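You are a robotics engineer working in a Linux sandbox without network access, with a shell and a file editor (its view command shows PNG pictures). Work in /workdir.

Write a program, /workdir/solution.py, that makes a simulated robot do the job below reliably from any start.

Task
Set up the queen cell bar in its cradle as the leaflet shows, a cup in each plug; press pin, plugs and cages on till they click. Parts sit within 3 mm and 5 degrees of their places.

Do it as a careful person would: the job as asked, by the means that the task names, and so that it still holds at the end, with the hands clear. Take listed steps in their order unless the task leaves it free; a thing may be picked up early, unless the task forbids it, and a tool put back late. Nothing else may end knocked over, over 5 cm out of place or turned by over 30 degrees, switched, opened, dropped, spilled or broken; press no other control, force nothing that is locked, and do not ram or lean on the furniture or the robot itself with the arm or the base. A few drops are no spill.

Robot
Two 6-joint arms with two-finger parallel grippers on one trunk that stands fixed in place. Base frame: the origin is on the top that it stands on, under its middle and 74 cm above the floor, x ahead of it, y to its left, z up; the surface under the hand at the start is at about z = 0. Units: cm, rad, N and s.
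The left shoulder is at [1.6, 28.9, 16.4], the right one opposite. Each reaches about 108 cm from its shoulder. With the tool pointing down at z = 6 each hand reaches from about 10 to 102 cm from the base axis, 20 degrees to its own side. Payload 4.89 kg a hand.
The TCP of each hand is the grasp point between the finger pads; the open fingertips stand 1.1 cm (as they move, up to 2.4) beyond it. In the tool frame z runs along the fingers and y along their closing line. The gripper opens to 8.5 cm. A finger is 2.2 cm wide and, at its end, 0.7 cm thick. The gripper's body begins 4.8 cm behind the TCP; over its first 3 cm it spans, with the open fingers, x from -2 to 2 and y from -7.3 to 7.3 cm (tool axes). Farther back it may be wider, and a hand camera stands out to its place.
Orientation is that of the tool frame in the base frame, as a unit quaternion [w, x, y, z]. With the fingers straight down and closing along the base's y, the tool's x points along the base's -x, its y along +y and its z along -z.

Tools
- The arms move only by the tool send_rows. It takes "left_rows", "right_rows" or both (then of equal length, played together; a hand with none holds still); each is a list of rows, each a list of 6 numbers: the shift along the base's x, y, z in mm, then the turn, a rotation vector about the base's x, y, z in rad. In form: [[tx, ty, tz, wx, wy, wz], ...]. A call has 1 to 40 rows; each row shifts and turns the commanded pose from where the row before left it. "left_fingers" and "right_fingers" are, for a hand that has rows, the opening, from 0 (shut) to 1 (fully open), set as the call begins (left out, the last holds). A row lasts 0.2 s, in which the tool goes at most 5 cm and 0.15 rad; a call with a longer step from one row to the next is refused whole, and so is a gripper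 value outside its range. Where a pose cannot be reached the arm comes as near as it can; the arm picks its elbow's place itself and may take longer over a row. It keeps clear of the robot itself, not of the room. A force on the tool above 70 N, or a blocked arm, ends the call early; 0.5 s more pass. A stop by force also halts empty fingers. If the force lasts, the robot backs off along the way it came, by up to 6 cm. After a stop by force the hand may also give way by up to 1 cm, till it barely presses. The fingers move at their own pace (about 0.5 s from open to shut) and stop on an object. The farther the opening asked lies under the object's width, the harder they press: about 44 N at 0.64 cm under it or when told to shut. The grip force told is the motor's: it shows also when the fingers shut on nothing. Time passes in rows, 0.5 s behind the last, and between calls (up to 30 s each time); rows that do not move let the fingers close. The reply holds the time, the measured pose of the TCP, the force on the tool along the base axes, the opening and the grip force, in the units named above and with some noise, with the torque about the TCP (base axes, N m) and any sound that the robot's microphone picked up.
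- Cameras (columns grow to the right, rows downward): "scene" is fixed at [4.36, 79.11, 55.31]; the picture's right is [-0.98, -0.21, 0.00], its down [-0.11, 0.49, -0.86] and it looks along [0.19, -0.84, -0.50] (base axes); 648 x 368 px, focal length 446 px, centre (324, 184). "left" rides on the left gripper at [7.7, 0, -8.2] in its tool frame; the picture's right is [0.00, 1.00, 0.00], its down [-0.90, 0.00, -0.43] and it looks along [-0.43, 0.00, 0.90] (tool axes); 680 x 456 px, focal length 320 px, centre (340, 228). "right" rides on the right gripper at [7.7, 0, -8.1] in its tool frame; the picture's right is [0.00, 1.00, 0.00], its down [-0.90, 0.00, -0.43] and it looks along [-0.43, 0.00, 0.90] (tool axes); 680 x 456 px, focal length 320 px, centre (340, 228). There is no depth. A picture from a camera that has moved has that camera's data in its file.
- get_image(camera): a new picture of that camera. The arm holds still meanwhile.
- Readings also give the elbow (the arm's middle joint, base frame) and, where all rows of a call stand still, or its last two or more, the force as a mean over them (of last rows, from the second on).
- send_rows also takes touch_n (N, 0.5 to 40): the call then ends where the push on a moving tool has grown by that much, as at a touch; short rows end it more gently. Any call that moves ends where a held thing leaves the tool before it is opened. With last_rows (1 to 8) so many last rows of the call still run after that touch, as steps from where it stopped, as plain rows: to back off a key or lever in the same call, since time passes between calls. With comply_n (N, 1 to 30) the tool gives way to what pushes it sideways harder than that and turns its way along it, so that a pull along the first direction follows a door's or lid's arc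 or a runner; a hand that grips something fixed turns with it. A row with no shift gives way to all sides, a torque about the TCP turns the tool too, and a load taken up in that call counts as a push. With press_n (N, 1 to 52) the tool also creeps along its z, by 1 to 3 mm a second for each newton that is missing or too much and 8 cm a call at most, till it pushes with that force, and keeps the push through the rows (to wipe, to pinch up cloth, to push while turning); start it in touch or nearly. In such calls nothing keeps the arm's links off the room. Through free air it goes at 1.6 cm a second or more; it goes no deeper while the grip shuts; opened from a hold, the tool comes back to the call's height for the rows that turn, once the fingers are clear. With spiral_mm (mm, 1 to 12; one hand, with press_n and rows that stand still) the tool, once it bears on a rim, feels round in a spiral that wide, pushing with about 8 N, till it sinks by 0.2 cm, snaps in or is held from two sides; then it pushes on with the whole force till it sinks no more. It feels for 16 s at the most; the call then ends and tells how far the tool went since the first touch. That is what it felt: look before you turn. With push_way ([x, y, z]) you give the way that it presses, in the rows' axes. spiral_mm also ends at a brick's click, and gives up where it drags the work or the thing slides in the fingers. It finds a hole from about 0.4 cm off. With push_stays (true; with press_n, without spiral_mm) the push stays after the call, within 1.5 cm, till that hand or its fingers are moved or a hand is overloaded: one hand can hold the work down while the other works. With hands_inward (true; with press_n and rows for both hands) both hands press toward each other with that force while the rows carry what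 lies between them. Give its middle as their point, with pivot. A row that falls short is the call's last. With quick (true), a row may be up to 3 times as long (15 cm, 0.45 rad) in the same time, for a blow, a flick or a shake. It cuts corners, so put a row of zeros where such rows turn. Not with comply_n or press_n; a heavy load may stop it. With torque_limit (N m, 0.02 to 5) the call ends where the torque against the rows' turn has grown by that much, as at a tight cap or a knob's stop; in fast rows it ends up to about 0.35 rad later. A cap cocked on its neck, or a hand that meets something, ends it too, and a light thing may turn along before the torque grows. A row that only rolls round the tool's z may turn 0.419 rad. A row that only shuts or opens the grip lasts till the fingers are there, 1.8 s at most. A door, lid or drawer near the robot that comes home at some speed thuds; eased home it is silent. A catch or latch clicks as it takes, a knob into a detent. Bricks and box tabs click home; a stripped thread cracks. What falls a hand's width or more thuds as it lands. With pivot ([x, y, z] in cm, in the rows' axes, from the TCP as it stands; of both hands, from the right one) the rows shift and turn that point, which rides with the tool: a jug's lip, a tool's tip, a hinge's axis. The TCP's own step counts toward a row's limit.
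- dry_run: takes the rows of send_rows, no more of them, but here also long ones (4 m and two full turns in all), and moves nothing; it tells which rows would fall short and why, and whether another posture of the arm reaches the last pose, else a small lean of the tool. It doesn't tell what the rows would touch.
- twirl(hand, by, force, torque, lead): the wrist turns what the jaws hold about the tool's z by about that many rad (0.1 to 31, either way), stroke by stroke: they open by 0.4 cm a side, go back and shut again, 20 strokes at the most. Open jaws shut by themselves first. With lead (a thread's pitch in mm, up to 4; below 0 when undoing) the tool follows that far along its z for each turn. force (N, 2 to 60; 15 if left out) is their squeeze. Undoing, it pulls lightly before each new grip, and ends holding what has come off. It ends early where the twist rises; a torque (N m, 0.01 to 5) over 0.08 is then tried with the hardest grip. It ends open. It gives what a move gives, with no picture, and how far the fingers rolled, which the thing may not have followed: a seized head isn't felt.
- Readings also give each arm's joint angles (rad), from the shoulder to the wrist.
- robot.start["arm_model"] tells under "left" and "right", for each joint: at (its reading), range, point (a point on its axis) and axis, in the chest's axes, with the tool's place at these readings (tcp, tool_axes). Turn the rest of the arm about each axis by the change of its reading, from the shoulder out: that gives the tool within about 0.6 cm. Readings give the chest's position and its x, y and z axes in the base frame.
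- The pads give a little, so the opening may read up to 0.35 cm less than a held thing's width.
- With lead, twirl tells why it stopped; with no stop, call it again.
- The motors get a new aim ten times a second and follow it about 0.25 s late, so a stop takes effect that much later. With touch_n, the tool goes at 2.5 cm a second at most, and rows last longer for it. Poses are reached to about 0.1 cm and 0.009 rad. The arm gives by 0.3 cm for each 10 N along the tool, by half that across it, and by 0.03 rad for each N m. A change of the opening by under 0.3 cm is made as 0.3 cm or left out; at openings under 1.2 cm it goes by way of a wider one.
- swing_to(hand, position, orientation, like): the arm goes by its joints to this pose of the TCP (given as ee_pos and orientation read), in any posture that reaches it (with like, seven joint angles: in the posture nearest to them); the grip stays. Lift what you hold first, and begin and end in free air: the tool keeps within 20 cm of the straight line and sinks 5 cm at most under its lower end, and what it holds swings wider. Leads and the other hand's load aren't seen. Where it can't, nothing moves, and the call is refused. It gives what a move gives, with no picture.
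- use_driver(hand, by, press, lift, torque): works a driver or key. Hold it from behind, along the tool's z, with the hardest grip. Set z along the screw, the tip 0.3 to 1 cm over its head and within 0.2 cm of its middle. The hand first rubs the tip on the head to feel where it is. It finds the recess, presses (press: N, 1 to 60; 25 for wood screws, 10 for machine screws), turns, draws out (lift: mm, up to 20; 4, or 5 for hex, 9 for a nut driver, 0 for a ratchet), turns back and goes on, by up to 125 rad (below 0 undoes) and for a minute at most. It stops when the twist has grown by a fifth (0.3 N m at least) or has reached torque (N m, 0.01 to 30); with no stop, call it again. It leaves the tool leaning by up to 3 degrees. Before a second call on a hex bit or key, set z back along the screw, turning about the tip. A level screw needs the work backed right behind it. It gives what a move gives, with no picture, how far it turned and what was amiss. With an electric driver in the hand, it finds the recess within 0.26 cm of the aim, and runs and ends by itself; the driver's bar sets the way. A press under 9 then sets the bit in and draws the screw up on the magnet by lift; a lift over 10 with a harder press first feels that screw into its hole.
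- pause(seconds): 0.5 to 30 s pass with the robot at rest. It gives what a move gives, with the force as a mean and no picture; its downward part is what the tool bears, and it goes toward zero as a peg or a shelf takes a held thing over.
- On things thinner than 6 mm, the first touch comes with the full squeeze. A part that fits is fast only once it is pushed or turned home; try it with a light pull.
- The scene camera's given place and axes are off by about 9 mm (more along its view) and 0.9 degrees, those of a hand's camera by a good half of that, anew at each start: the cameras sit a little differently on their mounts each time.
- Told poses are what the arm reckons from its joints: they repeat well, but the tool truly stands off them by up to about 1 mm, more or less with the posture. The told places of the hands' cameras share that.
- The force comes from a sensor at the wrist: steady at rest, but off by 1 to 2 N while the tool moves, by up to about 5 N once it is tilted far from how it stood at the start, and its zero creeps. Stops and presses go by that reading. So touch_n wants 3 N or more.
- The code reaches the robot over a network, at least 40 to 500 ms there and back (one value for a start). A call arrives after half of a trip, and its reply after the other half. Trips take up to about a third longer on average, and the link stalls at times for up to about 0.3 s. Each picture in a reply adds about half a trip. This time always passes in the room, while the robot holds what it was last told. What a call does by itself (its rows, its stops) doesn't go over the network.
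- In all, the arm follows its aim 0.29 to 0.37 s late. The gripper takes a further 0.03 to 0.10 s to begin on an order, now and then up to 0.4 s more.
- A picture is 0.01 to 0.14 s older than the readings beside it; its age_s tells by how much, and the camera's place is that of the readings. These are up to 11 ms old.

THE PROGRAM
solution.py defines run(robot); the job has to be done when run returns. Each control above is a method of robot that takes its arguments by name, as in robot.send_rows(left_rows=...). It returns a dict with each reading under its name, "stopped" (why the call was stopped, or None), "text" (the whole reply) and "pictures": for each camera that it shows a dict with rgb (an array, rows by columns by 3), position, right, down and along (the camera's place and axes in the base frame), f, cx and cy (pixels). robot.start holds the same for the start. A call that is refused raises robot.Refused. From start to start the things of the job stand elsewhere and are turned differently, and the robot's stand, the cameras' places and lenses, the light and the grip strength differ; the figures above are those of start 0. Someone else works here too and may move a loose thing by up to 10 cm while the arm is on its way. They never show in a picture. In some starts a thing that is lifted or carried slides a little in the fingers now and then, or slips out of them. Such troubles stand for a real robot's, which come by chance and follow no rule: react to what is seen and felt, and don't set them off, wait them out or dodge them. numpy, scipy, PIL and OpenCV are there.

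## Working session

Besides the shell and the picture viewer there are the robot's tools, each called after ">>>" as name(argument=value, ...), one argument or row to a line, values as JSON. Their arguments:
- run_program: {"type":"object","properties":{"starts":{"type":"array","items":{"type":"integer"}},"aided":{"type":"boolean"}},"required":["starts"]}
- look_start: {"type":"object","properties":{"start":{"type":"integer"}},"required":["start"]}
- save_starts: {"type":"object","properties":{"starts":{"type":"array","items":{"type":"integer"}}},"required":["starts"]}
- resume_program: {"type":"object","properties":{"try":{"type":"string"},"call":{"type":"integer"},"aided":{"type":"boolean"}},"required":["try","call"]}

Start 0 reads:
time_s: 0.0
left_ee_pos: [54.93, 11.46, 29.75]
left_orientation: [0.0, -0.002, 1.0, 0.0]
left_ft_force: [0.0, 0.0, 0.0]
left_torque: [0.0, 0.0, 0.0]
left_opening: 8.51
left_grasp_force: 0.1
left_joint angles: [0.323, 0.169, 0.0, 1.513, 1.682, 1.571, 0.326]
left_elbow: [12.5, 39.09, 58.3]
right_ee_pos: [57.53, -45.63, 27.34]
right_orientation: [0.0, 0.0, 1.0, 0.001]
right_ft_force: [0.0, 0.0, 0.0]
right_torque: [0.0, 0.0, 0.0]
right_opening: 8.51
right_grasp_force: 0.1
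right_joint angles: [-0.333, 0.033, 0.0, 1.726, 1.759, 1.569, -0.333]
right_elbow: [7.5, -41.8, 58.89]
chest position: [0.01, -0.01, 16.41]
chest axes: [[1.0, 0.0, 0.0], [0.0, 1.0, 0.0], [0.0, 0.0, 1.0]]
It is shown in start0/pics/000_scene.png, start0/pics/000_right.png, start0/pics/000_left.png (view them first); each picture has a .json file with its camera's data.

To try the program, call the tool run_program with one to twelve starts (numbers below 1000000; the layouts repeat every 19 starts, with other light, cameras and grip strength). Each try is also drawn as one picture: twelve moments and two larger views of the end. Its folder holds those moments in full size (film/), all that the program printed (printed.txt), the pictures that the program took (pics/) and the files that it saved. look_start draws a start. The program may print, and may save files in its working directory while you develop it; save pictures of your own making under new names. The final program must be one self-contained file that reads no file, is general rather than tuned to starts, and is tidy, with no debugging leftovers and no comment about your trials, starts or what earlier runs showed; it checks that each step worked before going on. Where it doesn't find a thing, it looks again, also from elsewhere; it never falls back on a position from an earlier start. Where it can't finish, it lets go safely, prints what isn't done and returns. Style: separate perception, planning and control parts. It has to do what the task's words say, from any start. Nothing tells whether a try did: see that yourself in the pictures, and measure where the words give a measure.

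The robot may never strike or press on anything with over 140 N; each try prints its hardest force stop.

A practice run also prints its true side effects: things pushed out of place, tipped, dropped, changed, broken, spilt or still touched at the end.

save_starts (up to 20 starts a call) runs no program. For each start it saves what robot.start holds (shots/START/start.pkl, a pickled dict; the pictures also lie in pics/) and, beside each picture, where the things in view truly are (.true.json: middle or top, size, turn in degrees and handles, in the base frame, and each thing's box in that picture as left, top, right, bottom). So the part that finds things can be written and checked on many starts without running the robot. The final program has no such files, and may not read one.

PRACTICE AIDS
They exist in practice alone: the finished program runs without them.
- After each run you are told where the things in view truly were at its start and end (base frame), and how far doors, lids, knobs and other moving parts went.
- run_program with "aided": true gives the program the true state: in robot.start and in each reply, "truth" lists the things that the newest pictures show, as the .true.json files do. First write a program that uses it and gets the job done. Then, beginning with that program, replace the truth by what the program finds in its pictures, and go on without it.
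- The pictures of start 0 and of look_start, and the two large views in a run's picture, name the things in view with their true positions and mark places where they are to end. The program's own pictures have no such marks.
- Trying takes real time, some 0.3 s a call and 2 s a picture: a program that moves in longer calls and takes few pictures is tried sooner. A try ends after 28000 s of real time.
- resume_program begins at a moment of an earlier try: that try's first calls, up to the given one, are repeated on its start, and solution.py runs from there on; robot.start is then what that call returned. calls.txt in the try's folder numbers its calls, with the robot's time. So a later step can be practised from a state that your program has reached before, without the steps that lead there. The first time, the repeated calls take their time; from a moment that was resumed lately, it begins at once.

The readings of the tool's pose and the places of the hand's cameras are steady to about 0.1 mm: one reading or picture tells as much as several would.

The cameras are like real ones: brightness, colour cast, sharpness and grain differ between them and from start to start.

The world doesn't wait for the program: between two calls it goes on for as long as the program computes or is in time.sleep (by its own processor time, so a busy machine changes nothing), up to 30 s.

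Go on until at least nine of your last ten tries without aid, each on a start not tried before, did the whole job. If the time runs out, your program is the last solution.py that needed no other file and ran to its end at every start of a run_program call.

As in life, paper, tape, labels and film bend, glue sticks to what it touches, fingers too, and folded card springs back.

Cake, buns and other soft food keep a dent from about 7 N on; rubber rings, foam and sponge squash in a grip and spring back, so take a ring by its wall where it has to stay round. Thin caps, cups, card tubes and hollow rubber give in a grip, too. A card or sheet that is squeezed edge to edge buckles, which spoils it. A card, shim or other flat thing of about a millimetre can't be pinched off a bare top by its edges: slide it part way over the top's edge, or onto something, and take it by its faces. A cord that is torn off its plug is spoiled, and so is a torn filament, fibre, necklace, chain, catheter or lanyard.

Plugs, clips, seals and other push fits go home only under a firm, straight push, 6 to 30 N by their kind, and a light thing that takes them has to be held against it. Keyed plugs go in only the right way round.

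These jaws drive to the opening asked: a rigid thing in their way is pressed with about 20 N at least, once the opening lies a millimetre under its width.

```bash
cd /workdir; ls -laR . | head -50; cat start0/pics/*.json; nproc; free -g; python3 -c "import sys, numpy, scipy, cv2, PIL; print(sys.version, numpy.__version__, scipy.__version__, cv2.__version__, PIL.__version__)"
```

```text
.:
total 16
drwxr-xr-x  4 agent agent 4096 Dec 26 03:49 .
drwxr-xr-x 22 root  root  4096 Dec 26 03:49 ..
drwxr-xr-x  2 agent agent 4096 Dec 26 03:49 pics
drwxr-xr-x  3 agent agent 4096 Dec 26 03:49 start0

./pics:
total 8
drwxr-xr-x 2 agent agent 4096 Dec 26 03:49 .
drwxr-xr-x 4 agent agent 4096 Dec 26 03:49 ..

./start0:
total 12
drwxr-xr-x 3 agent agent 4096 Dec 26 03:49 .
drwxr-xr-x 4 agent agent 4096 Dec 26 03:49 ..
drwxr-xr-x 2 agent agent 4096 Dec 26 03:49 pics

./start0/pics:
total 1088
drwxr-xr-x 2 agent agent   4096 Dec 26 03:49 .
drwxr-xr-x 3 agent agent   4096 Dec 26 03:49 ..
-rw-r--r-- 1 agent agent    192 Jan  1  1970 000_left.json
-rw-r--r-- 1 agent agent 363210 Jan  1  1970 000_left.png
-rw-r--r-- 1 agent agent    193 Jan  1  1970 000_right.json
-rw-r--r-- 1 agent agent 352015 Jan  1  1970 000_right.png
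-rw-r--r-- 1 agent agent    193 Jan  1  1970 000_scene.json
-rw-r--r-- 1 agent agent 373723 Jan  1  1970 000_scene.png
{"position": [47.25, 11.45, 37.84], "right": [-0.0035, 1.0, -0.001], "down": [0.9031, 0.0036, 0.4294], "along": [0.4294, 0.0006, -0.9032], "f": 320.5, "cx": 340.0, "cy": 228.0, "age_s": 0.046}{"position": [49.82, -45.6, 35.48], "right": [0.0011, 1.0, 0.0003], "down": [0.9029, -0.0011, 0.4298], "along": [0.4298, -0.0001, -0.9029], "f": 320.5, "cx": 340.0, "cy": 228.0, "age_s": 0.043}{"position": [4.36, 79.11, 55.31], "right": [-0.9767, -0.2147, 0.0], "down": [-0.1081, 0.4918, -0.864], "along": [0.1855, -0.8438, -0.5035], "f": 445.5, "cx": 324.0, "cy": 184.0, "age_s": 0.03}2
               total        used        free      shared  buff/cache   available
Mem:               3           0           3           0           0           3
Swap:              0           0           0
3.13.15 (main, Aug  5 2026, 12:25:43) [GCC 15.3.0] 2.3.5 1.16.1 4.12.0 12.3.0
```

View /workdir/start0/pics/000_scene.png

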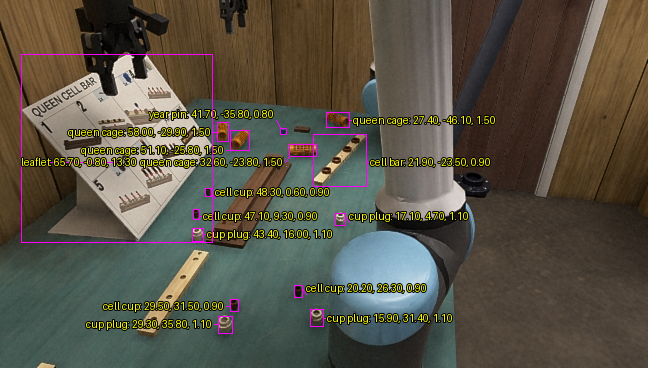

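View /workdir/start0/pics/000_left.png

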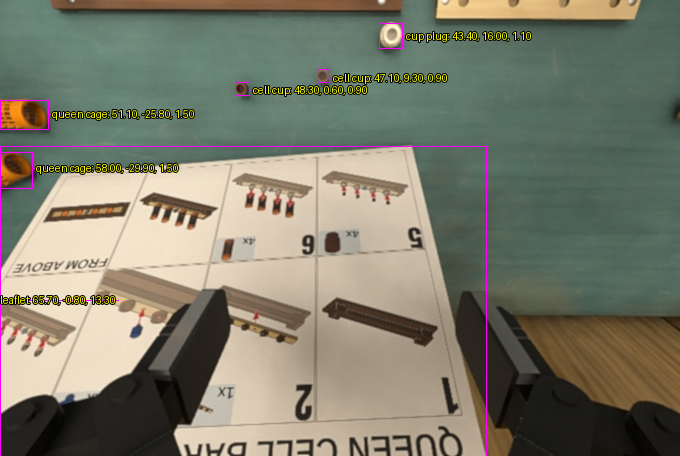

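View /workdir/start0/pics/000_right.png

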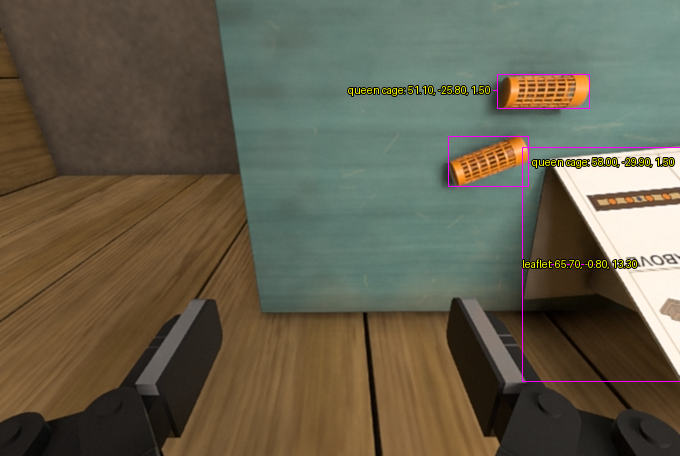

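>>> save_starts(
  starts=[0,1,2,3,4,5,6,7,8,9,10,11,12,13,14,15,16,17,18],
)

```text
shots/0: start.pkl, pics/000_scene.true.json, pics/000_right.true.json, pics/000_left.true.json
shots/1: start.pkl, pics/000_scene.true.json, pics/000_right.true.json, pics/000_left.true.json
shots/2: start.pkl, pics/000_scene.true.json, pics/000_right.true.json, pics/000_left.true.json
shots/3: start.pkl, pics/000_scene.true.json, pics/000_right.true.json, pics/000_left.true.json
shots/4: start.pkl, pics/000_scene.true.json, pics/000_right.true.json, pics/000_left.true.json
shots/5: start.pkl, pics/000_scene.true.json, pics/000_right.true.json, pics/000_left.true.json
shots/6: start.pkl, pics/000_scene.true.json, pics/000_right.true.json, pics/000_left.true.json
shots/7: start.pkl, pics/000_scene.true.json, pics/000_right.true.json, pics/000_left.true.json
start 8: the simulator could not run this start; take another
shots/9: start.pkl, pics/000_scene.true.json, pics/000_right.true.json, pics/000_left.true.json
shots/10: start.pkl, pics/000_scene.true.json, pics/000_right.true.json, pics/000_left.true.json
shots/11: start.pkl, pics/000_scene.true.json, pics/000_right.true.json, pics/000_left.true.json
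shots/12: start.pkl, pics/000_scene.true.json, pics/000_right.true.json, pics/000_left.true.json
shots/13: start.pkl, pics/000_scene.true.json, pics/000_right.true.json, pics/000_left.true.json
shots/14: start.pkl, pics/000_scene.true.json, pics/000_right.true.json, pics/000_left.true.json
shots/15: start.pkl, pics/000_scene.true.json, pics/000_right.true.json, pics/000_left.true.json
shots/16: start.pkl, pics/000_scene.true.json, pics/000_right.true.json, pics/000_left.true.json
shots/17: start.pkl, pics/000_scene.true.json, pics/000_right.true.json, pics/000_left.true.json
shots/18: start.pkl, pics/000_scene.true.json, pics/000_right.true.json, pics/000_left.true.json
```

```bash
cd /workdir; ls -R shots/0; cat shots/0/pics/*.true.json; python3 -c "
import pickle
d=pickle.load(open('shots/0/start.pkl','rb'))
for k,v in d.items():
    if k=='pictures':
        for c,p in v.items(): print(c,{a:(b if a!='rgb' else b.shape) for a,b in p.items()})
    else: print(k,repr(v))
"
```

```text
shots/0:
pics
start.pkl

shots/0/pics:
000_left.json
000_left.png
000_left.true.json
000_right.json
000_right.png
000_right.true.json
000_scene.json
000_scene.png
000_scene.true.json
{"time_s": 0.0, "things": [{"name": "cell bar", "centre": [21.9, -23.5, 0.9], "size": [29.0, 2.5, 1.8], "yaw": 77.0, "tilt": 0, "foot_top_z": [0.0, 1.8]}, {"name": "cell cup", "centre": [48.3, 0.6, 0.9], "size": [1.2, 1.2, 1.7], "yaw": -151.0, "tilt": 0, "foot_top_z": [0.0, 1.7], "box": [235, 82, 249, 95]}, {"name": "cell cup", "centre": [47.1, 9.3, 0.9], "size": [1.2, 1.2, 1.7], "yaw": 25.0, "tilt": 0, "foot_top_z": [0.0, 1.7], "box": [317, 69, 329, 82]}, {"name": "cell cup", "centre": [20.2, 26.3, 0.9], "size": [1.2, 1.2, 1.7], "yaw": -109.0, "tilt": 0, "foot_top_z": [0.0, 1.7]}, {"name": "cell cup", "centre":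 [29.5, 31.5, 0.9], "size": [1.2, 1.2, 1.7], "yaw": 136.0, "tilt": 0, "foot_top_z": [0.0, 1.7]}, {"name": "cup plug", "centre": [17.1, 4.7, 1.1], "size": [2.1, 2.1, 2.2], "yaw": 133.0, "tilt": 0, "foot_top_z": [0.0, 2.2]}, {"name": "queen cage", "centre": [51.1, -25.8, 1.5], "size": [3.0, 3.0, 7.2], "yaw": -92.0, "tilt": 91, "foot_top_z": [-0.1, 3.0], "box": [0, 100, 48, 129]}, {"name": "cup plug", "centre": [29.3, 35.8, 1.1], "size": [2.1, 2.1, 2.2], "yaw": -63.0, "tilt": 0, "foot_top_z": [0.0, 2.2]}, {"name": "queen cage", "centre": [32.6, -23.8, 1.5], "size": [3.0, 3.0, 7.2], "yaw": -165.0, "tilt": 91, "foot_top_z": [-0.1, 3.0]}, {"name": "cup plug", "centre": [15.9, 31.4, 1.1], "size": [2.1, 2.1, 2.2], "yaw": 176.0, "tilt": 0, "foot_top_z": [0.0, 2.2]}, {"name": "queen cage", "centre": [58.0, -29.9, 1.5], "size": [3.0, 3.0, 7.2], "yaw": -69.0, "tilt": 91, "foot_top_z": [-0.1, 3.0], "box": [0, 152, 32, 188]}, {"name": "cup plug", "centre": [43.4, 16.0, 1.1], "size": [2.1, 2.1, 2.2], "yaw": -178.0, "tilt": 0, "foot_top_z": [0.0, 2.2], "box": [379, 23, 402, 48]}, {"name": "queen cage", "centre": [27.4, -46.1, 1.5], "size": [3.0, 3.0, 7.2], "yaw": -34.0, "tilt": 91, "foot_top_z": [-0.1, 3.0]}, {"name": "year pin", "centre": [41.7, -35.8, 0.8], "size": [1.6, 1.6, 2.0], "yaw": -63.0, "tilt": 90, "foot_top_z": [0.0, 1.6]}, {"name": "leaflet", "centre": [65.7, -0.8, 13.3], "size": [42.0, 19.3, 26.5], "yaw": -85.0, "tilt": 0, "foot_top_z": [0.0, 26.5], "box": [0, 146, 486, 456]}]}{"time_s": 0.0, "things": [{"name": "cell bar", "centre": [21.9, -23.5, 0.9], "size": [29.0, 2.5, 1.8], "yaw": 77.0, "tilt": 0, "foot_top_z": [0.0, 1.8]}, {"name": "cell cup", "centre": [48.3, 0.6, 0.9], "size": [1.2, 1.2, 1.7], "yaw": -151.0, "tilt": 0, "foot_top_z": [0.0, 1.7]}, {"name": "cell cup",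 "centre": [47.1, 9.3, 0.9], "size": [1.2, 1.2, 1.7], "yaw": 25.0, "tilt": 0, "foot_top_z": [0.0, 1.7]}, {"name": "cell cup", "centre": [20.2, 26.3, 0.9], "size": [1.2, 1.2, 1.7], "yaw": -109.0, "tilt": 0, "foot_top_z": [0.0, 1.7]}, {"name": "cell cup", "centre": [29.5, 31.5, 0.9], "size": [1.2, 1.2, 1.7], "yaw": 136.0, "tilt": 0, "foot_top_z": [0.0, 1.7]}, {"name": "cup plug", "centre": [17.1, 4.7, 1.1], "size": [2.1, 2.1, 2.2], "yaw": 133.0, "tilt": 0, "foot_top_z": [0.0, 2.2]}, {"name": "queen cage", "centre": [51.1, -25.8, 1.5], "size": [3.0, 3.0, 7.2], "yaw": -92.0, "tilt": 91, "foot_top_z": [-0.1, 3.0], "box": [497, 74, 589, 108]}, {"name": "cup plug", "centre": [29.3, 35.8, 1.1], "size": [2.1, 2.1, 2.2], "yaw": -63.0, "tilt": 0, "foot_top_z": [0.0, 2.2]}, {"name": "queen cage", "centre": [32.6, -23.8, 1.5], "size": [3.0, 3.0, 7.2], "yaw": -165.0, "tilt": 91, "foot_top_z": [-0.1, 3.0]}, {"name": "cup plug", "centre": [15.9, 31.4, 1.1], "size": [2.1, 2.1, 2.2], "yaw": 176.0, "tilt": 0, "foot_top_z": [0.0, 2.2]}, {"name": "queen cage", "centre": [58.0, -29.9, 1.5], "size": [3.0, 3.0, 7.2], "yaw": -69.0, "tilt": 91, "foot_top_z": [-0.1, 3.0], "box": [448, 136, 528, 186]}, {"name": "cup plug", "centre": [43.4, 16.0, 1.1], "size": [2.1, 2.1, 2.2], "yaw": -178.0, "tilt": 0, "foot_top_z": [0.0, 2.2]}, {"name": "queen cage", "centre": [27.4, -46.1, 1.5], "size": [3.0, 3.0, 7.2], "yaw": -34.0, "tilt": 91, "foot_top_z": [-0.1, 3.0]}, {"name": "year pin", "centre": [41.7, -35.8, 0.8], "size": [1.6, 1.6, 2.0], "yaw": -63.0, "tilt": 90, "foot_top_z": [0.0, 1.6]}, {"name": "leaflet", "centre": [65.7, -0.8, 13.3], "size": [42.0, 19.3, 26.5], "yaw": -85.0, "tilt": 0, "foot_top_z": [0.0, 26.5], "box": [522, 147, 680, 381]}]}{"time_s": 0.0, "things": [{"name": "cell bar", "centre":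 [21.9, -23.5, 0.9], "size": [29.0, 2.5, 1.8], "yaw": 77.0, "tilt": 0, "foot_top_z": [0.0, 1.8], "box": [313, 134, 366, 186]}, {"name": "cell cup", "centre": [48.3, 0.6, 0.9], "size": [1.2, 1.2, 1.7], "yaw": -151.0, "tilt": 0, "foot_top_z": [0.0, 1.7], "box": [205, 188, 211, 196]}, {"name": "cell cup", "centre": [47.1, 9.3, 0.9], "size": [1.2, 1.2, 1.7], "yaw": 25.0, "tilt": 0, "foot_top_z": [0.0, 1.7], "box": [193, 209, 199, 219]}, {"name": "cell cup", "centre": [20.2, 26.3, 0.9], "size": [1.2, 1.2, 1.7], "yaw": -109.0, "tilt": 0, "foot_top_z": [0.0, 1.7], "box": [294, 285, 302, 297]}, {"name": "cell cup", "centre": [29.5, 31.5, 0.9], "size": [1.2, 1.2, 1.7], "yaw": 136.0, "tilt": 0, "foot_top_z": [0.0, 1.7], "box": [230, 299, 238, 311]}, {"name": "cup plug", "centre": [17.1, 4.7, 1.1], "size": [2.1, 2.1, 2.2], "yaw": 133.0, "tilt": 0, "foot_top_z": [0.0, 2.2], "box": [335, 213, 345, 225]}, {"name": "queen cage", "centre": [51.1, -25.8, 1.5], "size": [3.0, 3.0, 7.2], "yaw": -92.0, "tilt": 91, "foot_top_z": [-0.1, 3.0], "box": [230, 130, 249, 150]}, {"name": "cup plug", "centre": [29.3, 35.8, 1.1], "size": [2.1, 2.1, 2.2], "yaw": -63.0, "tilt": 0, "foot_top_z": [0.0, 2.2], "box": [218, 316, 232, 333]}, {"name": "queen cage", "centre": [32.6, -23.8, 1.5], "size": [3.0, 3.0, 7.2], "yaw": -165.0, "tilt": 91, "foot_top_z": [-0.1, 3.0], "box": [289, 144, 316, 156]}, {"name": "cup plug", "centre": [15.9, 31.4, 1.1], "size": [2.1, 2.1, 2.2], "yaw": 176.0, "tilt": 0, "foot_top_z": [0.0, 2.2], "box": [310, 309, 323, 326]}, {"name": "queen cage", "centre": [58.0, -29.9, 1.5], "size": [3.0, 3.0, 7.2], "yaw": -69.0, "tilt": 91, "foot_top_z": [-0.1, 3.0], "box": [217, 122, 228, 141]}, {"name": "cup plug", "centre": [43.4, 16.0, 1.1], "size": [2.1, 2.1, 2.2], "yaw": -178.0, "tilt": 0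, "foot_top_z": [0.0, 2.2], "box": [192, 228, 203, 241]}, {"name": "queen cage", "centre": [27.4, -46.1, 1.5], "size": [3.0, 3.0, 7.2], "yaw": -34.0, "tilt": 91, "foot_top_z": [-0.1, 3.0], "box": [326, 112, 349, 127]}, {"name": "year pin", "centre": [41.7, -35.8, 0.8], "size": [1.6, 1.6, 2.0], "yaw": -63.0, "tilt": 90, "foot_top_z": [0.0, 1.6], "box": [280, 128, 286, 134]}, {"name": "leaflet", "centre": [65.7, -0.8, 13.3], "size": [42.0, 19.3, 26.5], "yaw": -85.0, "tilt": 0, "foot_top_z": [0.0, 26.5], "box": [21, 54, 212, 242]}]}stopped None
text 'time_s: 0.0\nleft_ee_pos: [54.93, 11.46, 29.75]\nleft_orientation: [0.0, -0.002, 1.0, 0.0]\nleft_ft_force: [0.0, 0.0, 0.0]\nleft_torque: [0.0, 0.0, 0.0]\nleft_opening: 8.51\nleft_grasp_force: 0.1\nleft_joint angles: [0.323, 0.169, 0.0, 1.513, 1.682, 1.571, 0.326]\nleft_elbow: [12.5, 39.09, 58.3]\nright_ee_pos: [57.53, -45.63, 27.34]\nright_orientation: [0.0, 0.0, 1.0, 0.001]\nright_ft_force: [0.0, 0.0, 0.0]\nright_torque: [0.0, 0.0, 0.0]\nright_opening: 8.51\nright_grasp_force: 0.1\nright_joint angles: [-0.333, 0.033, 0.0, 1.726, 1.759, 1.569, -0.333]\nright_elbow: [7.5, -41.8, 58.89]\nchest position: [0.01, -0.01, 16.41]\nchest axes: [[1.0, 0.0, 0.0], [0.0, 1.0, 0.0], [0.0, 0.0, 1.0]]'
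time_s 0.0
left_ee_pos [54.93, 11.46, 29.75]
left_orientation [0.0, -0.002, 1.0, 0.0]
left_ft_force [0.0, 0.0, 0.0]
left_torque [0.0, 0.0, 0.0]
left_opening 8.51
left_grasp_force 0.1
left_joint angles [0.323, 0.169, 0.0, 1.513, 1.682, 1.571, 0.326]
left_elbow [12.5, 39.09, 58.3]
right_ee_pos [57.53, -45.63, 27.34]
right_orientation [0.0, 0.0, 1.0, 0.001]
right_ft_force [0.0, 0.0, 0.0]
right_torque [0.0, 0.0, 0.0]
right_opening 8.51
right_grasp_force 0.1
right_joint angles [-0.333, 0.033, 0.0, 1.726, 1.759, 1.569, -0.333]
right_elbow [7.5, -41.8, 58.89]
chest position [0.01, -0.01, 16.41]
chest axes [[1.0, 0.0, 0.0], [0.0, 1.0, 0.0], [0.0, 0.0, 1.0]]
scene {'position': array([ 4.36, 79.11, 55.31]), 'right': array([-0.9767, -0.2147,  0.    ]), 'down': array([-0.1081,  0.4918, -0.864 ]), 'along': array([ 0.1855, -0.8438, -0.5035]), 'f': 445.5, 'cx': 324.0, 'cy': 184.0, 'age_s': 0.03, 'rgb': (368, 648, 3)}
right {'position': array([ 49.82, -45.6 ,  35.48]), 'right': array([1.1e-03, 1.0e+00, 3.0e-04]), 'down': array([ 0.9029, -0.0011,  0.4298]), 'along': array([ 4.298e-01, -1.000e-04, -9.029e-01]), 'f': 320.5, 'cx': 340.0, 'cy': 228.0, 'age_s': 0.043, 'rgb': (456, 680, 3)}
left {'position': array([47.25, 11.45, 37.84]), 'right': array([-0.0035,  1.    , -0.001 ]), 'down': array([0.9031, 0.0036, 0.4294]), 'along': array([ 4.294e-01,  6.000e-04, -9.032e-01]), 'f': 320.5, 'cx': 340.0, 'cy': 228.0, 'age_s': 0.046, 'rgb': (456, 680, 3)}
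arm_model {'left': {'at': [0.32289, 0.16877, 0.0, 1.5132, 1.68197, 1.57045, 0.32655], 'range': [[-2.96706, 2.96706], [-1.65806, 1.95477], [0.0, 0.0], [0.03491, 2.86234], [-1.15192, 4.76475], [-2.96706, 2.96706], [-3.05433, 3.05433]], 'point': [[6.0, 42.0, 0.0], [1.62, 28.91, 0.0], [1.62, 28.91, 0.0], [12.55, 39.07, 41.9], [49.49, 26.71, 37.55], [45.46, 14.66, 37.55], [54.94, 11.49, 27.55]], 'axis': [[0.0, 0.0, -1.0], [0.3173, 0.9483, 0.0], [0.0, 0.0, 0.0], [0.3173, 0.9483, 0.0], [-0.3173, -0.9483, 0.0], [0.9483, -0.3173, -0.0001], [0.0001, 0.0002, 1.0]], 'slides': [False, False, False, False, False, False, False], 'tcp': [54.94, 11.48, 13.34], 'tool_axes': [[-1.0, -0.0037, 0.0001], [-0.0037, 1.0, -0.0002], [-0.0001, -0.0002, -1.0]]}, 'right': {'at': [-0.33353, 0.03229, 0.0, 1.72648, 1.75877, 1.56975, -0.33301], 'range': [[-2.96706, 2.96706], [-1.65806, 1.95477], [0.0, 0.0], [0.03491, 2.86234], [-1.15192, 4.76475], [-2.96706, 2.96706], [-3.05433, 3.05433]], 'point': [[6.0, -42.0, 0.0], [10.52, -28.96, 0.0], [10.52, -28.96, 0.0], [7.53, -41.79, 42.48], [43.92, -54.39, 35.16], [48.07, -42.39, 35.16], [57.53, -45.66, 25.16]], 'axis': [[0.0, 0.0, 1.0], [0.3273, 0.9449, 0.0], [0.0, 0.0, 0.0], [0.3273, 0.9449, 0.0], [-0.3273, -0.9449, 0.0], [-0.9449, 0.3273, -0.0001], [0.0004, 0.001, -1.0]], 'slides': [False, False, False, False, False, False, False], 'tcp': [57.53, -45.64, 10.95], 'tool_axes': [[-1.0, 0.0005, -0.0004], [0.0005, 1.0, 0.001], [0.0004, 0.001, -1.0]]}}
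```

```bash
cd /workdir; mkdir -p v; python3 -c "
import pickle,numpy as np,cv2,os
S=[s for s in range(19) if os.path.exists(f'shots/{s}/start.pkl')]
for part in range(2):
    ims=[]
    for s in S[part*9:(part+1)*9]:
        d=pickle.load(open(f'shots/{s}/start.pkl','rb'))
        im=d['pictures']['scene']['rgb'][:,:,::-1].copy()
        cv2.putText(im,str(s),(5,25),0,0.9,(0,255,255),2)
        ims.append(im)
    cv2.imwrite(f'v/scenes{part}.jpg',np.vstack([np.hstack(ims[i*3:i*3+3]) for i in range(3)]),[1,92])
for s in S:
    d=pickle.load(open(f'shots/{s}/start.pkl','rb'))
    print(s,d['left_ee_pos'],d['right_ee_pos'],d['left_orientation'],d['chest position'],d['pictures']['scene']['position'],d['pictures']['scene']['f'],d['pictures']['left']['f'],d['pictures']['right']['f'])
"
python3 -c "
import json,os
for s in range(19):
    p=f'/workdir/shots/{s}/pics/000_scene.true.json'
    if not os.path.exists(p): continue
    T=json.load(open(p))['things']
    print(s)
    for n in ['cell bar','leaflet','year pin','cell cup','cup plug','queen cage']:
        print('   ',n,[ (t['centre'][0],t['centre'][1],t['yaw'],t['tilt']) for t in T if t['name']==n], set(tuple(t['size']) for t in T if t['name']==n))
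    print('   other',[t for t in T if t['name'] not in ['cell bar','leaflet','year pin','cell cup','cup plug','queen cage']])
" | head -70
```

```text
0 [54.93, 11.46, 29.75] [57.53, -45.63, 27.34] [0.0, -0.002, 1.0, 0.0] [0.01, -0.01, 16.41] [ 4.36 79.11 55.31] 445.5 320.5 320.5
1 [56.08, -1.3, 33.03] [28.7, -76.49, 27.62] [-0.001, 0.0, 1.0, 0.0] [-0.0, 0.01, 16.41] [ 4.81 67.86 47.68] 469.4 320.5 320.5
2 [56.01, 3.44, 26.83] [44.27, -40.16, 30.0] [0.0, 0.0, 1.0, 0.0] [-0.02, -0.0, 16.4] [  9.11  -1.79 110.67] 427.9 320.5 320.5
3 [55.7, 6.82, 27.44] [58.45, -46.06, 34.05] [0.0, 0.0, 1.0, 0.0] [0.0, -0.01, 16.4] [  1.07   3.09 116.5 ] 308.3 320.5 320.5
4 [51.55, 22.08, 28.79] [60.05, -37.78, 31.42] [0.0, 0.0, 1.0, 0.0] [-0.0, 0.02, 16.4] [ 10.21  -7.77 113.5 ] 428.9 320.5 320.5
5 [53.04, 18.41, 33.26] [51.3, -22.63, 32.39] [0.001, 0.0, 1.0, 0.001] [0.01, 0.0, 16.39] [13.94 80.93 50.89] 467.7 320.5 320.5
6 [54.5, 29.49, 33.59] [57.35, -18.06, 32.79] [0.0, 0.0, 1.0, 0.0] [0.0, 0.0, 16.4] [10.05 74.14 73.52] 462.8 320.5 320.5
7 [53.89, 15.49, 25.93] [53.07, -18.08, 34.05] [0.0, 0.0, 1.0, 0.0] [-0.0, 0.0, 16.39] [ -6.81  -0.71 101.83] 422.3 320.5 320.5
9 [51.45, 22.38, 29.74] [57.22, -17.96, 30.53] [0.0, 0.0, 1.0, 0.0] [-0.01, -0.01, 16.4] [  5.37  19.52 103.81] 445.2 320.5 320.5
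10 [51.75, 21.77, 29.22] [54.77, -12.17, 27.47] [0.0, 0.0, 1.0, 0.0] [0.0, 0.01, 16.4] [  6.88   5.92 106.35] 373.2 320.5 320.5
11 [52.69, 19.27, 28.64] [63.42, -35.5, 34.23] [0.0, 0.0, 1.0, -0.001] [0.0, 0.0, 16.4] [  9.84 -16.07 106.67] 505.5 320.5 320.5
12 [47.46, -0.84, 24.84] [14.45, -78.89, 31.28] [0.0, 0.0, 1.0, 0.0] [-0.0, 0.0, 16.39] [-15.25  19.43  88.69] 476.4 320.5 320.5
13 [47.44, 1.25, 30.05] [52.25, -40.33, 34.22] [0.0, 0.0, 1.0, 0.0] [0.0, 0.01, 16.4] [ -0.62   6.23 113.61] 427.4 320.5 320.5
14 [62.96, 15.92, 25.04] [65.15, -37.73, 31.34] [0.0, 0.0, 1.0, 0.0] [-0.02, -0.0, 16.39] [  0.92  -7.77 109.92] 493.2 320.5 320.5
15 [66.76, 33.49, 30.46] [60.61, -23.59, 34.16] [0.0, 0.001, 1.0, 0.001] [-0.0, 0.0, 16.4] [ 19.19 -79.13  64.76] 443.9 320.5 320.5
16 [68.16, 29.91, 25.5] [52.17, -20.64, 31.2] [0.001, 0.0, 1.0, 0.0] [0.01, -0.01, 16.4] [ 9.44 80.74 55.6 ] 426.5 320.5 320.5
17 [38.45, -5.59, 28.39] [53.9, -58.3, 34.64] [0.0, 0.0, 1.0, 0.0] [0.0, -0.0, 16.4] [13.24 68.74 40.22] 454.7 320.5 320.5
18 [56.08, 1.95, 30.92] [47.93, -55.23, 34.03] [0.0, 0.0, 1.0, 0.0] [-0.0, 0.02, 16.41] [  7.71 -14.92 114.59] 427.2 320.5 320.5
0
    cell bar [(21.9, -23.5, 77.0, 0)] {(29.0, 2.5, 1.8)}
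    leaflet [(65.7, -0.8, -85.0, 0)] {(42.0, 19.3, 26.5)}
    year pin [(41.7, -35.8, -63.0, 90)] {(1.6, 1.6, 2.0)}
    cell cup [(48.3, 0.6, -151.0, 0), (47.1, 9.3, 25.0, 0), (20.2, 26.3, -109.0, 0), (29.5, 31.5, 136.0, 0)] {(1.2, 1.2, 1.7)}
    cup plug [(17.1, 4.7, 133.0, 0), (29.3, 35.8, -63.0, 0), (15.9, 31.4, 176.0, 0), (43.4, 16.0, -178.0, 0)] {(2.1, 2.1, 2.2)}
    queen cage [(51.1, -25.8, -92.0, 91), (32.6, -23.8, -165.0, 91), (58.0, -29.9, -69.0, 91), (27.4, -46.1, -34.0, 91)] {(3.0, 3.0, 7.2)}
   other []
1
    cell bar [(12.4, -19.2, -163.0, 0)] {(29.0, 2.5, 1.8)}
    leaflet [(66.0, -15.2, -86.0, 0)] {(42.0, 19.3, 26.5)}
    year pin [(20.4, -44.1, -69.0, 90)] {(1.6, 1.6, 2.0)}
    cell cup [(23.7, -0.8, -51.0, 0), (35.3, 13.5, -173.0, 0), (30.1, -22.3, 59.0, 0), (34.5, 21.2, 53.0, 0)] {(1.2, 1.2, 1.7)}
    cup plug [(47.2, 19.4, -22.0, 0), (31.7, -13.8, 36.0, 0), (47.3, -2.1, -142.0, 0), (46.8, -28.5, -84.0, 0)] {(2.1, 2.1, 2.2)}
    queen cage [(46.9, -44.6, 159.0, 91), (19.0, -30.2, 70.0, 91), (48.9, -57.2, -11.0, 91), (33.6, -38.4, -19.0, 91)] {(3.0, 3.0, 7.2)}
   other []
2
    cell bar [(29.5, -9.6, -96.0, 0)] {(29.0, 2.5, 1.8)}
    leaflet [(65.4, -2.3, -91.0, 0)] {(42.0, 19.3, 26.5)}
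    year pin [(37.3, -39.1, -56.0, 90)] {(1.6, 1.6, 2.0)}
    cell cup [(50.7, 26.0, 65.0, 0)] {(1.2, 1.2, 1.7)}
    cup plug [(26.0, 16.7, 78.0, 0), (25.6, 21.7, -88.0, 0), (20.6, -2.3, 69.0, 0), (45.3, 29.2, -167.0, 0)] {(2.1, 2.1, 2.2)}
    queen cage [(23.8, -30.8, 42.0, 91), (18.8, -12.6, 46.0, 91), (22.8, -45.7, -70.0, 91), (43.0, -4.2, 94.0, 91)] {(3.0, 3.0, 7.2)}
   other []
3
    cell bar [(43.5, -24.4, -90.0, 0)] {(29.0, 2.5, 1.8)}
    leaflet [(58.5, -8.9, -87.0, 0)] {(42.0, 19.3, 26.5)}
    year pin [] set()
    cell cup [(42.9, 27.3, 112.0, 0)] {(1.2, 1.2, 1.7)}
    cup plug [(52.0, 37.5, -162.0, 0), (43.9, -3.6, 8.0, 0)] {(2.1, 2.1, 2.2)}
    queen cage [(33.0, -30.6, 57.0, 91), (10.4, -10.6, -150.0, 91), (35.3, -48.1, 115.0, 91), (19.3, -25.8, 83.0, 91)] {(3.0, 3.0, 7.2)}
   other []
4
    cell bar [(22.6, -12.1, 62.0, 0)] {(29.0, 2.5, 1.8)}
    leaflet [(63.9, -19.5, -96.0, 0)] {(42.0, 19.3, 26.5)}
    year pin [(24.9, -32.8, -72.0, 90)] {(1.6, 1.6, 2.0)}
    cell cup [(55.7, 19.1, 100.0, 0)] {(1.2, 1.2, 1.7)}
    cup plug [(24.7, 5.6, -41.0, 0), (30.2, 9.2, 129.0, 0), (38.0, 25.7, 116.0, 0), (23.4, 15.5, -111.0, 0)] {(2.1, 2.1, 2.2)}
    queen cage [(44.3, -16.1, 60.0, 91), (31.1, -44.3, 159.0, 91), (43.1, -28.8, 12.0, 91), (45.5, -38.7, 172.0, 91)] {(3.0, 3.0, 7.2)}
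   other [{'name': 'top bar', 'centre': [49.9, 50.5, 0.9], 'size': [24.8, 2.2, 1.8], 'yaw': -90.0, 'tilt': 0, 'foot_top_z': [0.0, 1.8], 'box': [128, 49, 213, 83]}, {'name': 'top bar', 'centre': [44.6, 50.5, 0.9], 'size': [24.8, 2.2, 1.8], 'yaw': -90.0, 'tilt': 0, 'foot_top_z': [0.0, 1.8], 'box': [120, 66, 206, 100]}, {'name': 'top bar', 'centre': [39.3, 50.5, 0.9], 'size': [24.8, 2.2, 1.8], 'yaw': -90.0, 'tilt': 0, 'foot_top_z': [0.0, 1.8], 'box': [112, 83, 199, 117]}, {'name': 'bottom bar', 'centre': [34.0, 51.0, 0.5], 'size': [21.0, 1.8, 1.0], 'yaw': -90.0, 'tilt': 0, 'foot_top_z': [0.0, 1.0], 'box': [111, 103, 185, 132]}]
5
    cell bar [(23.5, 5.4, 79.0, 0)] {(29.0, 2.5, 1.8)}
    leaflet [(57.6, -3.1, -98.0, 0)] {(42.0, 19.3, 26.5)}
    year pin [(18.1, -28.7, 107.0, 90)] {(1.6, 1.6, 2.0)}
    cell cup [(41.5, 5.1, -69.0, 0), (13.8, 21.1, 59.0, 0), (15.7, 27.4, 10.0, 0), (17.4, 16.1, -94.0, 0)] {(1.2, 1.2, 1.7)}
    cup plug [(43.6, 31.0, 52.0, 0), (26.2, 31.0, -150.0, 0), (47.2, 22.5, -116.0, 0), (14.9, 3.6, 111.0, 0)] {(2.1, 2.1, 2.2)}
    queen cage [(31.8, -34.2, -110.0, 91), (19.8, -17.3, -5.0, 91), (8.4, -6.7, 84.0, 91), (38.2, -25.1, 18.0, 91)] {(3.0, 3.0, 7.2)}
   other []
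6
    cell bar [(20.1, 0.2, -98.0, 0)] {(29.0, 2.5, 1.8)}
    leaflet [(64.7, 6.6, -95.0, 0)] {(42.0, 19.3, 26.5)}
    year pin [(42.6, -14.9, -18.0, 90)] {(1.6, 1.6, 2.0)}
    cell cup [(49.0, -3.6, -100.0, 0), (33.9, 45.2, 152.0, 0), (26.1, 20.4, -174.0, 0), (32.8, 40.6, -162.0, 0)] {(1.2, 1.2, 1.7)}
    cup plug [(49.1, 24.9, -51.0, 0), (44.6, 26.0, 12.0, 0), (37.4, 22.5, 95.0, 0), (47.1, 12.3, -55.0, 0)] {(2.1, 2.1, 2.2)}
    queen cage [(28.6, -11.0, -110.0, 91), (38.5, -23.5, 51.0, 91), (25.9, -43.5, 161.0, 91), (49.6, -20.2, -94.0, 91)] {(3.0, 3.0, 7.2)}
   other []
7
    cell bar [(22.2, 19.7, -100.0, 0)] {(29.0, 2.5, 1.8)}
    leaflet [(68.1, -12.6, -89.0, 0)] {(42.0, 19.3, 26.5)}
    year pin [(50.8, -38.1, 92.0, 90)] {(1.6, 1.6, 2.0)}
    cell cup [(54.0, -8.7, -116.0, 0), (46.1, 4.1, 126.0, 0), (48.1, -1.0, 98.0, 0)] {(1.2, 1.2, 1.7)}
    cup plug [(34.9, 25.4, 143.0, 0), (30.6, 1.9, 93.0, 0), (45.3, 32.3, 29.0, 0), (30.1, -18.9, 163.0, 0)] {(2.1, 2.1, 2.2)}
    queen cage [(21.0, -11.1, 29.0, 91), (51.7, -16.3, 134.0, 91), (44.3, -7.2, 64.0, 91), (36.9, -41.6, 167.0, 91)] {(3.0, 3.0, 7.2)}
   other [{'name': 'top bar', 'centre': [49.9, 50.5, 0.9], 'size': [24.8, 2.2, 1.8], 'yaw': -90.0, 'tilt': 0, 'foot_top_z': [0.0, 1.8], 'box': [92, 121, 186, 131]}, {'name': 'top bar', 'centre': [44.6, 50.5, 0.9], 'size': [24.8, 2.2, 1.8], 'yaw': -90.0, 'tilt': 0, 'foot_top_z': [0.0, 1.8], 'box': [88, 138, 183, 148]}]
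9
    cell bar [(13.9, -3.5, -111.0, 0)] {(29.0, 2.5, 1.8)}
    leaflet [(66.8, 8.9, -90.0, 0)] {(42.0, 19.3, 26.5)}
    year pin [(42.6, -13.8, -151.0, 90)] {(1.6, 1.6, 2.0)}
    cell cup [(46.0, 27.0, -30.0, 0), (50.5, -6.4, 101.0, 0)] {(1.2, 1.2, 1.7)}
    cup plug [(27.1, 41.5, 136.0, 0), (53.0, 28.3, -177.0, 0), (35.8, 35.3, 175.0, 0), (32.1, 20.9, -127.0, 0)] {(2.1, 2.1, 2.2)}Exception ignored on flushing sys.stdout:
BrokenPipeError: [Errno 32] Broken pipe
```

View /workdir/v/scenes0.jpg

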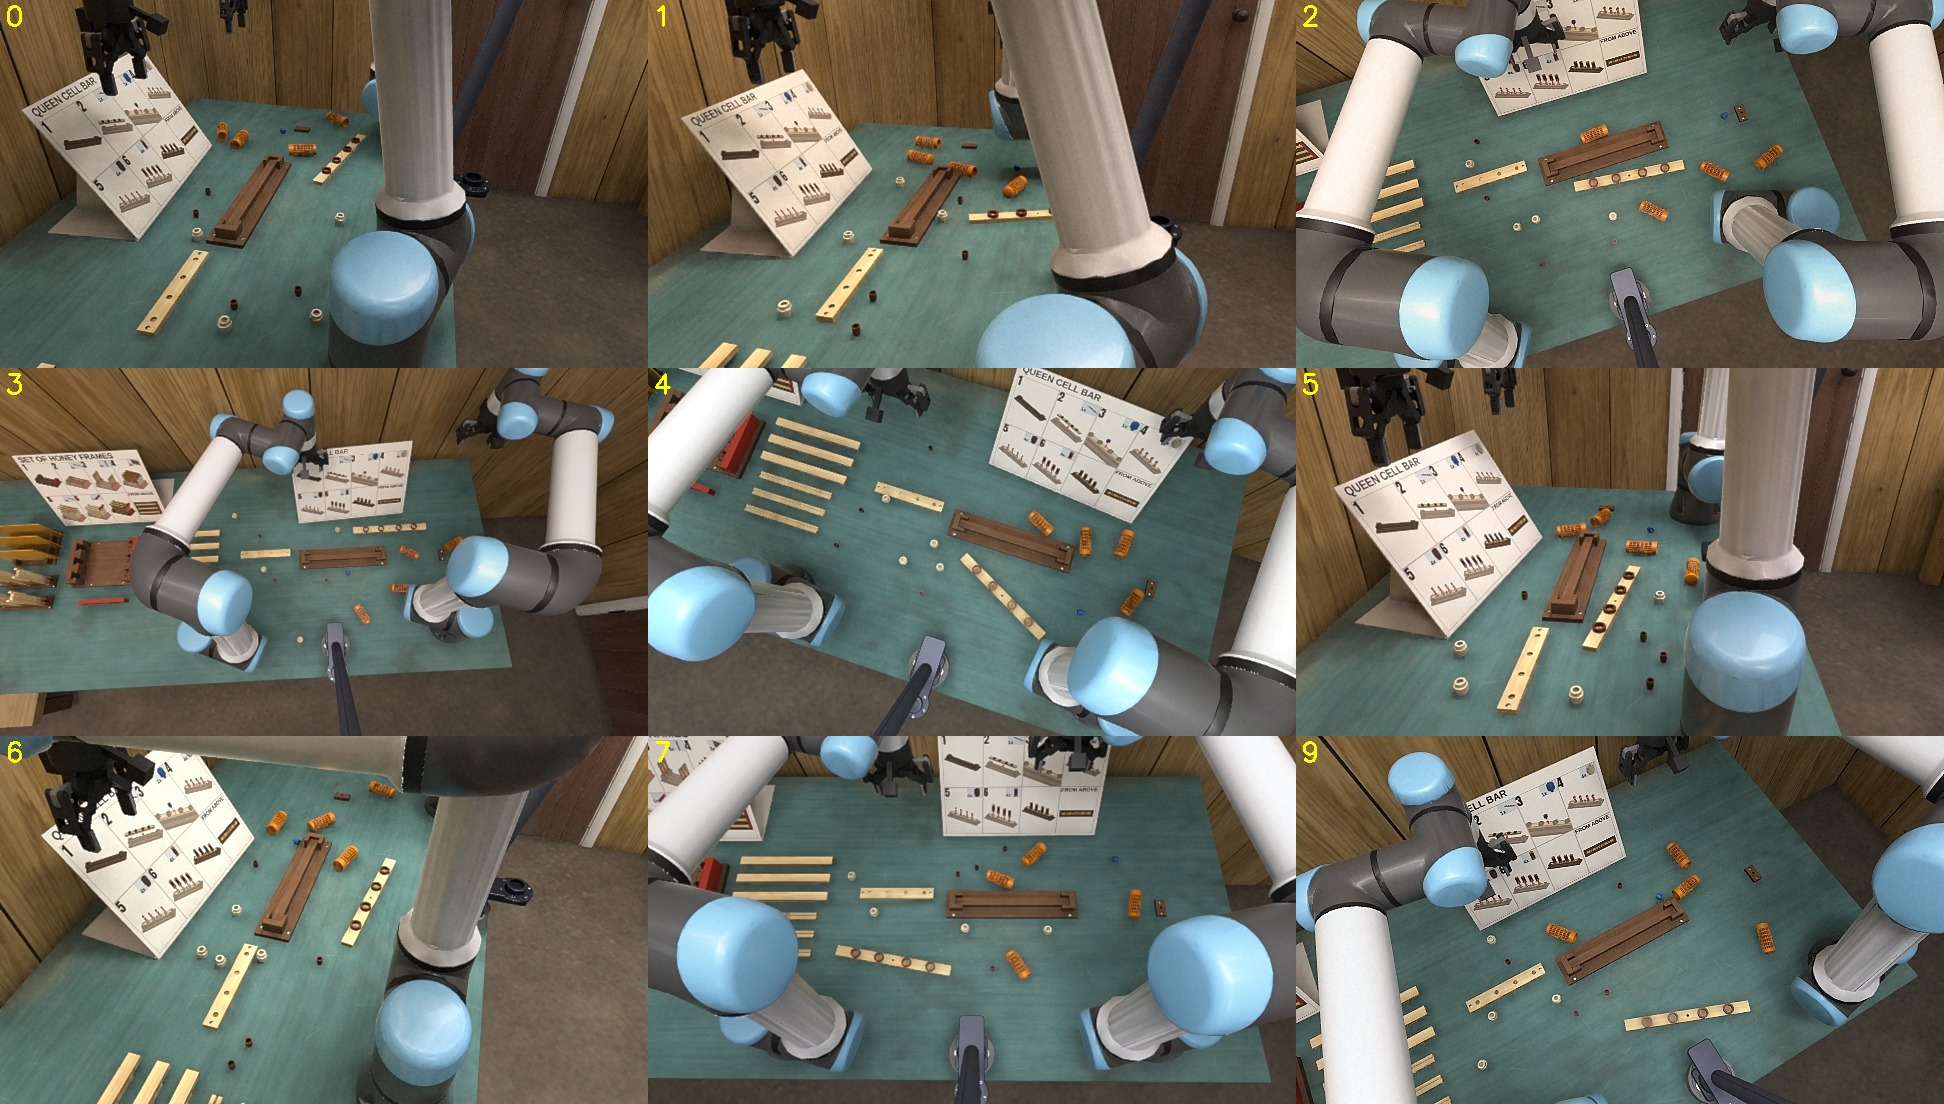

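View /workdir/v/scenes1.jpg

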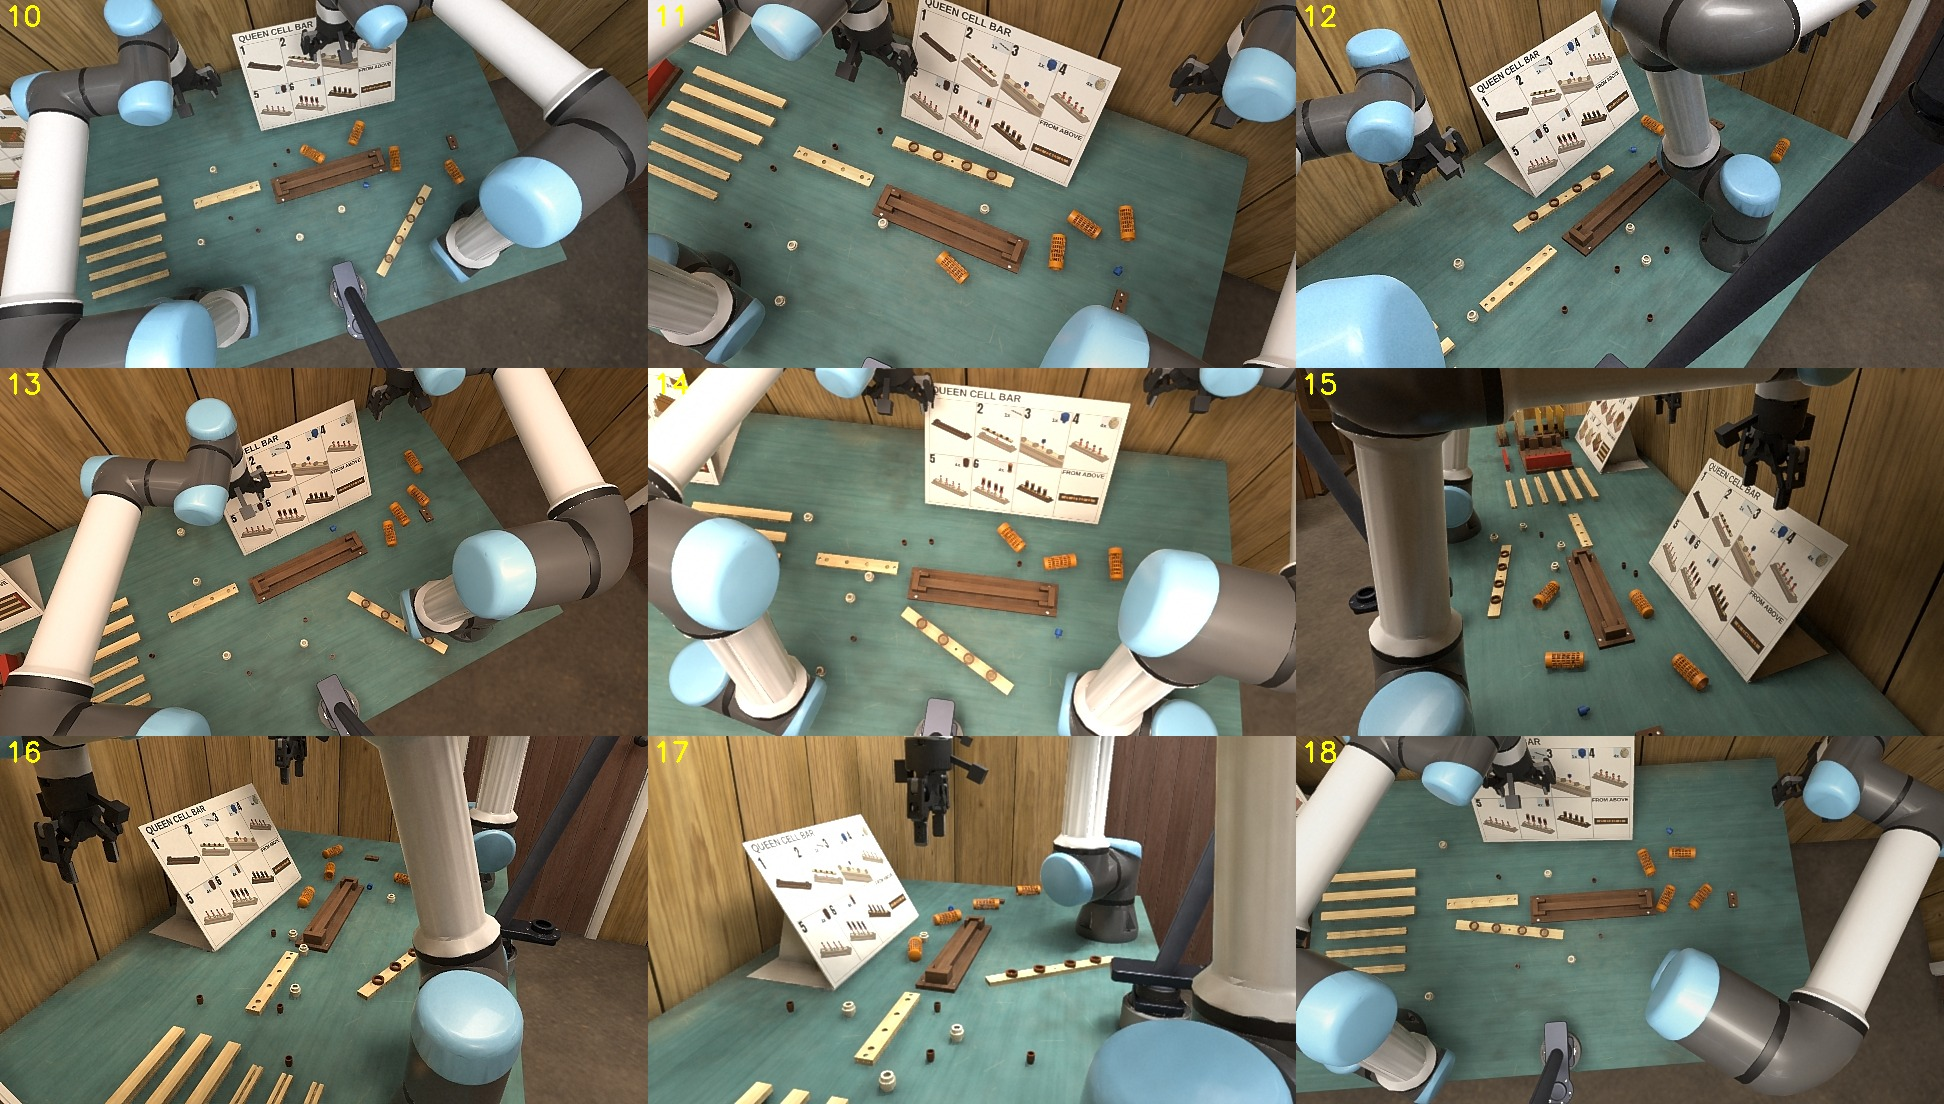

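>>> look_start(
  start=7,
)

```text
time_s: 0.0
left_ee_pos: [53.89, 15.49, 25.93]
left_orientation: [0.0, 0.0, 1.0, 0.0]
left_ft_force: [0.0, 0.0, 0.0]
left_torque: [0.0, 0.0, 0.0]
left_opening: 8.51
left_grasp_force: 0.1
left_joint angles: [0.258, 0.113, 0.0, 1.676, 1.789, 1.571, 0.258]
left_elbow: [10.52, 40.11, 58.58]
right_ee_pos: [53.07, -18.08, 34.05]
right_orientation: [-0.001, 0.001, 1.0, 0.001]
right_ft_force: [0.0, 0.0, 0.0]
right_torque: [0.0, 0.0, 0.0]
right_opening: 8.51
right_grasp_force: 0.0
right_joint angles: [0.213, 0.044, 0.0, 1.541, 1.585, 1.569, 0.215]
right_elbow: [7.71, -40.9, 58.9]
chest position: [-0.0, 0.0, 16.39]
chest axes: [[1.0, 0.0, 0.0], [0.0, 1.0, 0.0], [0.0, 0.0, 1.0]]
pictures: runs/002_start7/pics/000_scene.png, runs/002_start7/pics/000_right.png, runs/002_start7/pics/000_left.png
```

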